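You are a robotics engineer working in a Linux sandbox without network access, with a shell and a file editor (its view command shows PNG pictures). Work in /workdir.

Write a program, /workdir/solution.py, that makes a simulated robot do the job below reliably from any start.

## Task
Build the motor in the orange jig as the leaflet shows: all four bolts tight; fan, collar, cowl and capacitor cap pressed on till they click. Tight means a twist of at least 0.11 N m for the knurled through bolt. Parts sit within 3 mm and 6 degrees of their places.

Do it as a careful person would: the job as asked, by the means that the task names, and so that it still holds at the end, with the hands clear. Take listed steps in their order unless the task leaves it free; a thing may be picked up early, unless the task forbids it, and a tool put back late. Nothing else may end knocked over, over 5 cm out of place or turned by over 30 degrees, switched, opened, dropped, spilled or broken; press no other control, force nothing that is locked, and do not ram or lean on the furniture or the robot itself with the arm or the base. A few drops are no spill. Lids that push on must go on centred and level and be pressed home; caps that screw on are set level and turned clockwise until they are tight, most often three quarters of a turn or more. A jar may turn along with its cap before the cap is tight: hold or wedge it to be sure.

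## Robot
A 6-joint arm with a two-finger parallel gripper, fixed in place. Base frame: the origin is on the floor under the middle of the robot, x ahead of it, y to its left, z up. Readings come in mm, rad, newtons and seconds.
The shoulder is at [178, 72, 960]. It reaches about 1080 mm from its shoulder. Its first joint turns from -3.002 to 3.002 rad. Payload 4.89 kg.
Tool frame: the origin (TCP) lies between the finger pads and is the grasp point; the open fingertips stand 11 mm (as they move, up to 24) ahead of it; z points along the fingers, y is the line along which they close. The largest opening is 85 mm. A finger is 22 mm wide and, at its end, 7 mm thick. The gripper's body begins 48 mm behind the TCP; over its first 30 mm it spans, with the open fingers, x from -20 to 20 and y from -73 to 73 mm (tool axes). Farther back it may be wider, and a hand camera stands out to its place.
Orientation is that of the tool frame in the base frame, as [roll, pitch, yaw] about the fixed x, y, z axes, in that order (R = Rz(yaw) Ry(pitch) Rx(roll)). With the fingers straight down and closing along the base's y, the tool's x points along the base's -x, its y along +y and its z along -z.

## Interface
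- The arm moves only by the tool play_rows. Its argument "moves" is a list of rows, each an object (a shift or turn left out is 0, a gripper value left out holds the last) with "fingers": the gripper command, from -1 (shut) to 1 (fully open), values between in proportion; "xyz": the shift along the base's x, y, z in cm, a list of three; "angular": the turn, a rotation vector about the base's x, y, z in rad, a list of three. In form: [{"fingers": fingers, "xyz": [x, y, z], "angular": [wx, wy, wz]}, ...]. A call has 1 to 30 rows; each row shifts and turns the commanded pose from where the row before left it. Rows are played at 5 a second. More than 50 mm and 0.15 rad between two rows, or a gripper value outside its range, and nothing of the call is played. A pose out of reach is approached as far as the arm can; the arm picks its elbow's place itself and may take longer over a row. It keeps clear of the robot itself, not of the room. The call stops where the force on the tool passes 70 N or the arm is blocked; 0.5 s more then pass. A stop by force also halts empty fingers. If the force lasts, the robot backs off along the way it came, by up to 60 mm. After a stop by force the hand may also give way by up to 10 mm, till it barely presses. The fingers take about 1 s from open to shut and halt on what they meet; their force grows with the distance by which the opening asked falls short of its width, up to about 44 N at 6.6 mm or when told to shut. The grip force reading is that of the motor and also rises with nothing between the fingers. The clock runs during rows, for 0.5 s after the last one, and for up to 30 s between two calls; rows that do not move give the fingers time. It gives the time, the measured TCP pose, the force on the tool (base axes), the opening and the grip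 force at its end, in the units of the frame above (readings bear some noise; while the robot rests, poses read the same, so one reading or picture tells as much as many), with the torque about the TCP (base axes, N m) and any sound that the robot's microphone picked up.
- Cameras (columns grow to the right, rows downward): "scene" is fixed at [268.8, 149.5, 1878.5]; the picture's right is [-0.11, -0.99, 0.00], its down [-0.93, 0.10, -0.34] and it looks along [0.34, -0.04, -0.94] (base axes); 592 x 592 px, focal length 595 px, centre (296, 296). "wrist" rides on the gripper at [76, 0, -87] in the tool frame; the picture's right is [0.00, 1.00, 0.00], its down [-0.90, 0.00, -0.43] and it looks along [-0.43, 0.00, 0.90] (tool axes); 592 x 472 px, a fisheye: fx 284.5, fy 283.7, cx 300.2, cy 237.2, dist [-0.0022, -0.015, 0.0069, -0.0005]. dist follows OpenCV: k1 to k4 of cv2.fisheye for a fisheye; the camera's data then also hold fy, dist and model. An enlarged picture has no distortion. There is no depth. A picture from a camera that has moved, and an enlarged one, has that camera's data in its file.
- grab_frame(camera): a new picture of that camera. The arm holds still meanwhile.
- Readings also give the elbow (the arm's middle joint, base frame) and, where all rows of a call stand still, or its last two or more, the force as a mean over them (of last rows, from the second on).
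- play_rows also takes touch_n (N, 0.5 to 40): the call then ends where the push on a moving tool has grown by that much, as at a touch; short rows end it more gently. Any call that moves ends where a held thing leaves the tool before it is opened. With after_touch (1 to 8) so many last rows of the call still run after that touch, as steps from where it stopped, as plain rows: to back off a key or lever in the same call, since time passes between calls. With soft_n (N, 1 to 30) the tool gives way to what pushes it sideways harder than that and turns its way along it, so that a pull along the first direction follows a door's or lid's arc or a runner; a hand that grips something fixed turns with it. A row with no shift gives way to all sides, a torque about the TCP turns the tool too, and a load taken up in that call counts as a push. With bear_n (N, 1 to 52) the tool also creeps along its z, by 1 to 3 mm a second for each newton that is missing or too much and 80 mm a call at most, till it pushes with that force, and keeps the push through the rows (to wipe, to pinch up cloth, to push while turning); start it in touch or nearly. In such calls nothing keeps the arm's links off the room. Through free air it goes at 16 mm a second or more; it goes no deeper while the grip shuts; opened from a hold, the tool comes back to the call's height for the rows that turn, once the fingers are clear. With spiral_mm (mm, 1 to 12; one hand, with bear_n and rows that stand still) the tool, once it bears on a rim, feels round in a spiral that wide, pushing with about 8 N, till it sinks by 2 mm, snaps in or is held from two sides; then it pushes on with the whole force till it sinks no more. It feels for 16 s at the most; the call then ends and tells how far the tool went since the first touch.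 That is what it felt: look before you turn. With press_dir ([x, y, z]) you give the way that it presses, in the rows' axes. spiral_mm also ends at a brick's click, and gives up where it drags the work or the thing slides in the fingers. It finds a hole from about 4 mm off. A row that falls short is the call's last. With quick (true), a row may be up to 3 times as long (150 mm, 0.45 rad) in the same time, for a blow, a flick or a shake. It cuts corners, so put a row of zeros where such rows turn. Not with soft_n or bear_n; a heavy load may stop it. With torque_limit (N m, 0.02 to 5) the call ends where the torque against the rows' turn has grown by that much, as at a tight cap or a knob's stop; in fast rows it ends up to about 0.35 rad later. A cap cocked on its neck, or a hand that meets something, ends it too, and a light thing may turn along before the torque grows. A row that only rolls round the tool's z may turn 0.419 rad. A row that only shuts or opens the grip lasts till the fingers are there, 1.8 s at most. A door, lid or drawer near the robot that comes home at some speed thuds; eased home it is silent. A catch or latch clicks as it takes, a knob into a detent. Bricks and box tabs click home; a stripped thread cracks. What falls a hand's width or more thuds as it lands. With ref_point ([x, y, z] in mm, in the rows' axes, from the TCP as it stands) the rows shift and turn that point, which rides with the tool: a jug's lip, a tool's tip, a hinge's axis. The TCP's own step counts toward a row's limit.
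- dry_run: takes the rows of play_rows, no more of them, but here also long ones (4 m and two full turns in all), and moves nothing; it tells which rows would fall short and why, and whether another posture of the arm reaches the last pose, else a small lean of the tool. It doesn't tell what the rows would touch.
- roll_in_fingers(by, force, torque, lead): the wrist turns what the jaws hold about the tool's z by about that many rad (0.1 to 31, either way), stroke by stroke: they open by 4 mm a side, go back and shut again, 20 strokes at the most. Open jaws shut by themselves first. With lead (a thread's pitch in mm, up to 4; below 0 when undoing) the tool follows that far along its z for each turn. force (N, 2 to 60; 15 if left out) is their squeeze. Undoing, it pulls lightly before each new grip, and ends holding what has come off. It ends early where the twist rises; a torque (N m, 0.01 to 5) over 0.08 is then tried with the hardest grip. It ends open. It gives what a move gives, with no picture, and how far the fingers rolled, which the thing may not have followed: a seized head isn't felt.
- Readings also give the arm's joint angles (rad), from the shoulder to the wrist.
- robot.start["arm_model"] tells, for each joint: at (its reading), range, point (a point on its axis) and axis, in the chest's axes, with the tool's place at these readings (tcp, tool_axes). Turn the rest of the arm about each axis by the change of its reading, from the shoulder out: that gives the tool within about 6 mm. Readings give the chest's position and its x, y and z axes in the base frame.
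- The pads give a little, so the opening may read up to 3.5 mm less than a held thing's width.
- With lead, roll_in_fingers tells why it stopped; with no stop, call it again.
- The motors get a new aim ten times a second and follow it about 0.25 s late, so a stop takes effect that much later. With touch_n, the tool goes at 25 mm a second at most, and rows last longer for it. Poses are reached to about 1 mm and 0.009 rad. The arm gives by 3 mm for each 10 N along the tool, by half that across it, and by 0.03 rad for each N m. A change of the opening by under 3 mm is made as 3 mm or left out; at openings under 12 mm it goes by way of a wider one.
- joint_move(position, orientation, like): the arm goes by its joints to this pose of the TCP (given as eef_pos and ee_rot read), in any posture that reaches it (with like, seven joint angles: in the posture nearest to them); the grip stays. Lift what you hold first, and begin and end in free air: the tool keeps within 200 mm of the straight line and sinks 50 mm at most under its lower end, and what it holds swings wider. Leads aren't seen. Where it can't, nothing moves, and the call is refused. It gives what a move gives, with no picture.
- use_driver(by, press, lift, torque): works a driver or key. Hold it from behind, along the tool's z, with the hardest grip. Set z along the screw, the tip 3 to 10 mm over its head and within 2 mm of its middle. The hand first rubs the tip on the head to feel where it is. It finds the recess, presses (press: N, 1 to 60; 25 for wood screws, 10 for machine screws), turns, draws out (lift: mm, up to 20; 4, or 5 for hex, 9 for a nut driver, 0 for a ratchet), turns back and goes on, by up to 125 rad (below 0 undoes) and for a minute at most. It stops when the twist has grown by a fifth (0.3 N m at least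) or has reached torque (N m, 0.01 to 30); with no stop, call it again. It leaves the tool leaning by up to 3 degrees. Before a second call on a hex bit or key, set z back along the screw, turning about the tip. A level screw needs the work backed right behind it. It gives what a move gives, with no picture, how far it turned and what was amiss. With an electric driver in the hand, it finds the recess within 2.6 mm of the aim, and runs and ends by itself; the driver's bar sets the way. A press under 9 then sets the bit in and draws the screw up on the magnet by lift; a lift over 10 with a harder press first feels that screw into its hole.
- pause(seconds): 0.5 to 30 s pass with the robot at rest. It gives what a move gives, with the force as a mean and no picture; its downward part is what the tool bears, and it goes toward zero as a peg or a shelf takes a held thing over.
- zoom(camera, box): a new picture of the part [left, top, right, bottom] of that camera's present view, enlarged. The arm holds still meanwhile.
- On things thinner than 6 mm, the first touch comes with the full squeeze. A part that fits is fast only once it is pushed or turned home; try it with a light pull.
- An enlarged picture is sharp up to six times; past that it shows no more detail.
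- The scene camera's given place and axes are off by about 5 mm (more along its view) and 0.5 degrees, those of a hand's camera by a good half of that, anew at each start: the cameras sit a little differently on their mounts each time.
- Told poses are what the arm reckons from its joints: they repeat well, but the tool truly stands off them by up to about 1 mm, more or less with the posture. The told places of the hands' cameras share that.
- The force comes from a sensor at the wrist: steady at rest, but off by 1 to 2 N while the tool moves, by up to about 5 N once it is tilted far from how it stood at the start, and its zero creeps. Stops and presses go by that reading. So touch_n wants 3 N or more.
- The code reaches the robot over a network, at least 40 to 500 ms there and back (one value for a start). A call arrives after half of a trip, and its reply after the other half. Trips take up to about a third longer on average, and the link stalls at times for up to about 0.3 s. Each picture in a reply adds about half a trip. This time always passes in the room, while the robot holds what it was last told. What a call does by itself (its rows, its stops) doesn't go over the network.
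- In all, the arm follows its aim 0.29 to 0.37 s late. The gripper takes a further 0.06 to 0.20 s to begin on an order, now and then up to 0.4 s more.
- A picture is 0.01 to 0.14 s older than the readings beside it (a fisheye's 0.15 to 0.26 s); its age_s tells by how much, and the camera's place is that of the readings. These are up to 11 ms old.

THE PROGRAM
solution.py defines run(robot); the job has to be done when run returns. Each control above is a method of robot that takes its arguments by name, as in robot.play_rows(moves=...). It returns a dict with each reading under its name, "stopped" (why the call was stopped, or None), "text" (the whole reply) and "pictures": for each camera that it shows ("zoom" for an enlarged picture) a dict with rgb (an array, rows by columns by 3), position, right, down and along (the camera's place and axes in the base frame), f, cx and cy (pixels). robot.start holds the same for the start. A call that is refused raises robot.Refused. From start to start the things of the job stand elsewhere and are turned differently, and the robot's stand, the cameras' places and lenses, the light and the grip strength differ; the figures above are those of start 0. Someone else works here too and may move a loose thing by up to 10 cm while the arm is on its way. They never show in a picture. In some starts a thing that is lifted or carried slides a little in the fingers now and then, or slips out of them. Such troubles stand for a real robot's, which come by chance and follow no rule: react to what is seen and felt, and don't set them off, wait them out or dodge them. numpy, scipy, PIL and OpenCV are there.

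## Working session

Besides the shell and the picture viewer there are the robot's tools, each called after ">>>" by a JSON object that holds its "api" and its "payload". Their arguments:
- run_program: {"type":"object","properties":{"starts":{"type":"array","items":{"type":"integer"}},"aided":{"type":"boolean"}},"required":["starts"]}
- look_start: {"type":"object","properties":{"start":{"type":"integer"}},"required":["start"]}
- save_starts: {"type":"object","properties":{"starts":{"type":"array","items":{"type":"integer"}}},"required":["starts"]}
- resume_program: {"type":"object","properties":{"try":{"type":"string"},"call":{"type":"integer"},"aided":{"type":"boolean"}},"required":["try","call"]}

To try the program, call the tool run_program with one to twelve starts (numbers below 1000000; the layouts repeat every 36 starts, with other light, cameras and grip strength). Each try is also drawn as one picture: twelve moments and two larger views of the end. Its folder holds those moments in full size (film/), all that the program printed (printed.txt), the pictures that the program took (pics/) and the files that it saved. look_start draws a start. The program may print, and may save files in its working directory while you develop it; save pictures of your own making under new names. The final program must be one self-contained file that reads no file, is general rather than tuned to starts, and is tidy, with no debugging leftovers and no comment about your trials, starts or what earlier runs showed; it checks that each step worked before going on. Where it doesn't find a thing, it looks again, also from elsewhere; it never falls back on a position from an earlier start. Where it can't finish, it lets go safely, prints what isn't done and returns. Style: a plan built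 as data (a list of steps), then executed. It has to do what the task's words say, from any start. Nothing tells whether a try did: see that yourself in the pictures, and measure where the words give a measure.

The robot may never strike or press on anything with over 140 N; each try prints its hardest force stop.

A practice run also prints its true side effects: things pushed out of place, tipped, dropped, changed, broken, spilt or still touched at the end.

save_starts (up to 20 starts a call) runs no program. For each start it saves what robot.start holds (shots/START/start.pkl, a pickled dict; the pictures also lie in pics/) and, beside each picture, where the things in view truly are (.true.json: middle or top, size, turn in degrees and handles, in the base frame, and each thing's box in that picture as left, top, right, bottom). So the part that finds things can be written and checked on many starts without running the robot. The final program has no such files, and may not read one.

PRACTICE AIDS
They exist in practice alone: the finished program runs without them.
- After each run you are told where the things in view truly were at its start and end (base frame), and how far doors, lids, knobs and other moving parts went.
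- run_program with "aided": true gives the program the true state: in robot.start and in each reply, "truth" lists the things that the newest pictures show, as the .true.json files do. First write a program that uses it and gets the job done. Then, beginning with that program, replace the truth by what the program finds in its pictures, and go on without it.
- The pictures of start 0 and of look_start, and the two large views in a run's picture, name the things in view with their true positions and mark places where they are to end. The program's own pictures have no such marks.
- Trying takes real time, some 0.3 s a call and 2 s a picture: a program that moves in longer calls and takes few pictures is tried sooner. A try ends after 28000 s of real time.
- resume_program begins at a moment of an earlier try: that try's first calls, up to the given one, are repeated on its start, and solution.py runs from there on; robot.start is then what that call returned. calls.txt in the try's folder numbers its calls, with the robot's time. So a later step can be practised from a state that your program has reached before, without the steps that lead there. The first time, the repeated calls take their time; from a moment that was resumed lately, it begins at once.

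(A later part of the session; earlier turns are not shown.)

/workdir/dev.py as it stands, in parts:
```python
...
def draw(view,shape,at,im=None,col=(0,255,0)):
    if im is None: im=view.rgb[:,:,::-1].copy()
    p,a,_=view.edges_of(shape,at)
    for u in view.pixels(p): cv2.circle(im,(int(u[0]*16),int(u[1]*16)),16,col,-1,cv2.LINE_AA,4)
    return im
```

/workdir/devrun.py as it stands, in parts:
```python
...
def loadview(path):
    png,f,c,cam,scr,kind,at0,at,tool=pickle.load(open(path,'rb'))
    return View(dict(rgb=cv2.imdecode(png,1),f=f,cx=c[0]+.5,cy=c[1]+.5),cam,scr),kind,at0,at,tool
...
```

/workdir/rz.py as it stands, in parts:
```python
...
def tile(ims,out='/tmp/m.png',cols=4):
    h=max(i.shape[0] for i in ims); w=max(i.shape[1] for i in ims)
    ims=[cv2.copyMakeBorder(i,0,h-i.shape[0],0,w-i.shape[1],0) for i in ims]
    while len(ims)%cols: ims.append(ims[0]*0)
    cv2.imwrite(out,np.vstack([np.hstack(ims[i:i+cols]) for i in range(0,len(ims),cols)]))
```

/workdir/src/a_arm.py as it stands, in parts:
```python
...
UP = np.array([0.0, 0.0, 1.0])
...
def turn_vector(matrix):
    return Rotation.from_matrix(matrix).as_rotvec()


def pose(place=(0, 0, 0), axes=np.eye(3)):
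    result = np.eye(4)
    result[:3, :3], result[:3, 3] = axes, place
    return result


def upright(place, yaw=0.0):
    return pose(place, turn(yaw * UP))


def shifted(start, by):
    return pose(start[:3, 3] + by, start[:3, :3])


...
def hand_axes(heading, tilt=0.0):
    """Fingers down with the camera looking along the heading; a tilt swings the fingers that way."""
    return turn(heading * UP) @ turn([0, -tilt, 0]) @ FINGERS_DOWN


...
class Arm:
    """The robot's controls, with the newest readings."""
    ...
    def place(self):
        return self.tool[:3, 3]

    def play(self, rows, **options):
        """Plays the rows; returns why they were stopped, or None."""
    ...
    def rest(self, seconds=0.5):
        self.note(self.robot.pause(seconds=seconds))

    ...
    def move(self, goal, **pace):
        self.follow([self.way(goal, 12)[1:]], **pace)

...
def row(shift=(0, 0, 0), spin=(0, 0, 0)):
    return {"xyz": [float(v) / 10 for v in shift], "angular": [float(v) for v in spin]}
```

>>> {"api": "run_program", "payload": {"starts": [3,0], "aided": true}}

```text
start 3: the program ran to its end; ended at 1442 s after 666 calls; force stops 0; side effects: none; picture: runs/027_start3/film.png
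truly, at the start (base frame, mm): front end shield middle [308.0, 516.0, 749.0], turned 133.0 degrees; ball bearing middle [442.0, 392.0, 744.0], turned -148.0 degrees; teal motor stator middle [448.0, 587.0, 777.0], turned -52.0 degrees; motor rotor middle [655.0, 168.0, 760.0], turned -109.0 degrees; brass spacer sleeve middle [606.0, 395.0, 749.0], turned -17.0 degrees; ball bearing middle [678.0, 352.0, 744.0], turned 94.0 degrees; red fibre washer middle [591.0, 203.0, 755.0], turned -40.0 degrees; rear end shield middle [267.0, 649.0, 750.0], turned -165.0 degrees; white run capacitor middle [531.0, 354.0, 767.0], turned 18.0 degrees; knurled through bolt middle [747.0, 399.0, 790.0], turned -45.0 degrees; knurled through bolt middle [769.0, 376.0, 790.0], turned -45.0 degrees; knurled through bolt middle [792.0, 354.0, 790.0], turned -45.0 degrees; knurled through bolt middle [815.0, 331.0, 790.0], turned -45.0 degrees; white cooling fan middle [629.0, 536.0, 751.0], turned -60.0 degrees; black fan collar middle [795.0, 480.0, 744.0], turned 125.0 degrees; teal fan cowl middle [308.0, 821.0, 769.0], turned 69.0 degrees
truly, at the end (base frame, mm): front end shield middle [530.0, 488.0, 783.0], turned 135.0 degrees; teal motor stator middle [539.0, 480.0, 819.0], turned -45.0 degrees; rear end shield middle [531.0, 488.0, 860.0], turned 136.0 degrees; white run capacitor middle [575.0, 444.0, 818.0], turned 122.0 degrees; white cooling fan middle [531.0, 488.0, 884.0], turned 165.0 degrees; teal fan cowl middle [531.0, 488.0, 882.0], turned 45.0 degrees; black capacitor cap middle [815.0, 426.0, 747.0], turned 175.0 degrees; washer rest middle [591.0, 203.0, 747.0], turned -40.0 degrees; motor leaflet middle [744.0, 737.0, 873.0], turned -50.0 degrees
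front shield: the front shield does not go in
bolt 1 tight: the bolt does not come tight
capacitor: the capacitor does not sit right
capacitor: the capacitor does not sit right
capacitor: the capacitor does not sit right
capacitor: the capacitor does not sit right
capacitor: the capacitor does not sit right
capacitor: the capacitor does not sit right
capacitor: the capacitor does not sit right
Not done: capacitor, capacitor cap, hands clear

start 0: the program ran to its end; ended at 1325 s after 592 calls; force stops 0; side effects: none; picture: runs/027_start0/film.png
truly, at the start (base frame, mm): front end shield middle [555.0, 239.0, 749.0], turned -123.0 degrees; ball bearing middle [782.0, 107.0, 744.0], turned 163.0 degrees; teal motor stator middle [742.0, 222.0, 777.0], turned 80.0 degrees; motor rotor middle [881.0, -272.0, 760.0], turned -8.0 degrees; brass spacer sleeve middle [782.0, -226.0, 749.0], turned -174.0 degrees; ball bearing middle [599.0, -10.0, 744.0], turned 15.0 degrees; red fibre washer middle [521.0, -300.0, 755.0], turned -75.0 degrees; rear end shield middle [556.0, 500.0, 750.0], turned -27.0 degrees; white run capacitor middle [635.0, -345.0, 767.0], turned -75.0 degrees; knurled through bolt middle [710.0, -146.0, 790.0], turned -90.0 degrees; knurled through bolt middle [710.0, -178.0, 790.0], turned -90.0 degrees; knurled through bolt middle [710.0, -210.0, 790.0], turned -90.0 degrees; knurled through bolt middle [710.0, -242.0, 790.0], turned -90.0 degrees; white cooling fan middle [556.0, -172.0, 751.0], turned 92.0 degrees; black fan collar middle [702.0, -5.0, 744.0], turned 35.0 degrees; teal fan cowl middle [712.0, 501.0, 769.0], turned -25.0 degrees
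truly, at the end (base frame, mm): front end shield middle [620.0, 70.0, 783.0], turned -180.0 degrees; teal motor stator middle [620.0, 60.0, 819.0], turned -90.0 degrees; rear end shield middle [620.0, 71.0, 860.0], turned -90.0 degrees; white run capacitor middle [620.0, 8.0, 818.0], turned 60.0 degrees; white cooling fan middle [620.0, 71.0, 884.0], turned 123.0 degrees; teal fan cowl middle [620.0, 71.0, 882.0], turned -90.0 degrees; black capacitor cap middle [630.0, -60.0, 747.0], turned -5.0 degrees; motor leaflet middle [939.0, 165.0, 873.0], turned -96.0 degrees
bolt 2 tight: the bolt does not come tight
capacitor: the capacitor does not sit right
capacitor: the capacitor does not sit right
capacitor: the capacitor does not sit right
capacitor: the capacitor does not sit right
capacitor: the capacitor does not sit right
capacitor: the capacitor does not sit right
capacitor: the capacitor does not sit right
Not done: capacitor, capacitor cap, hands clear
```

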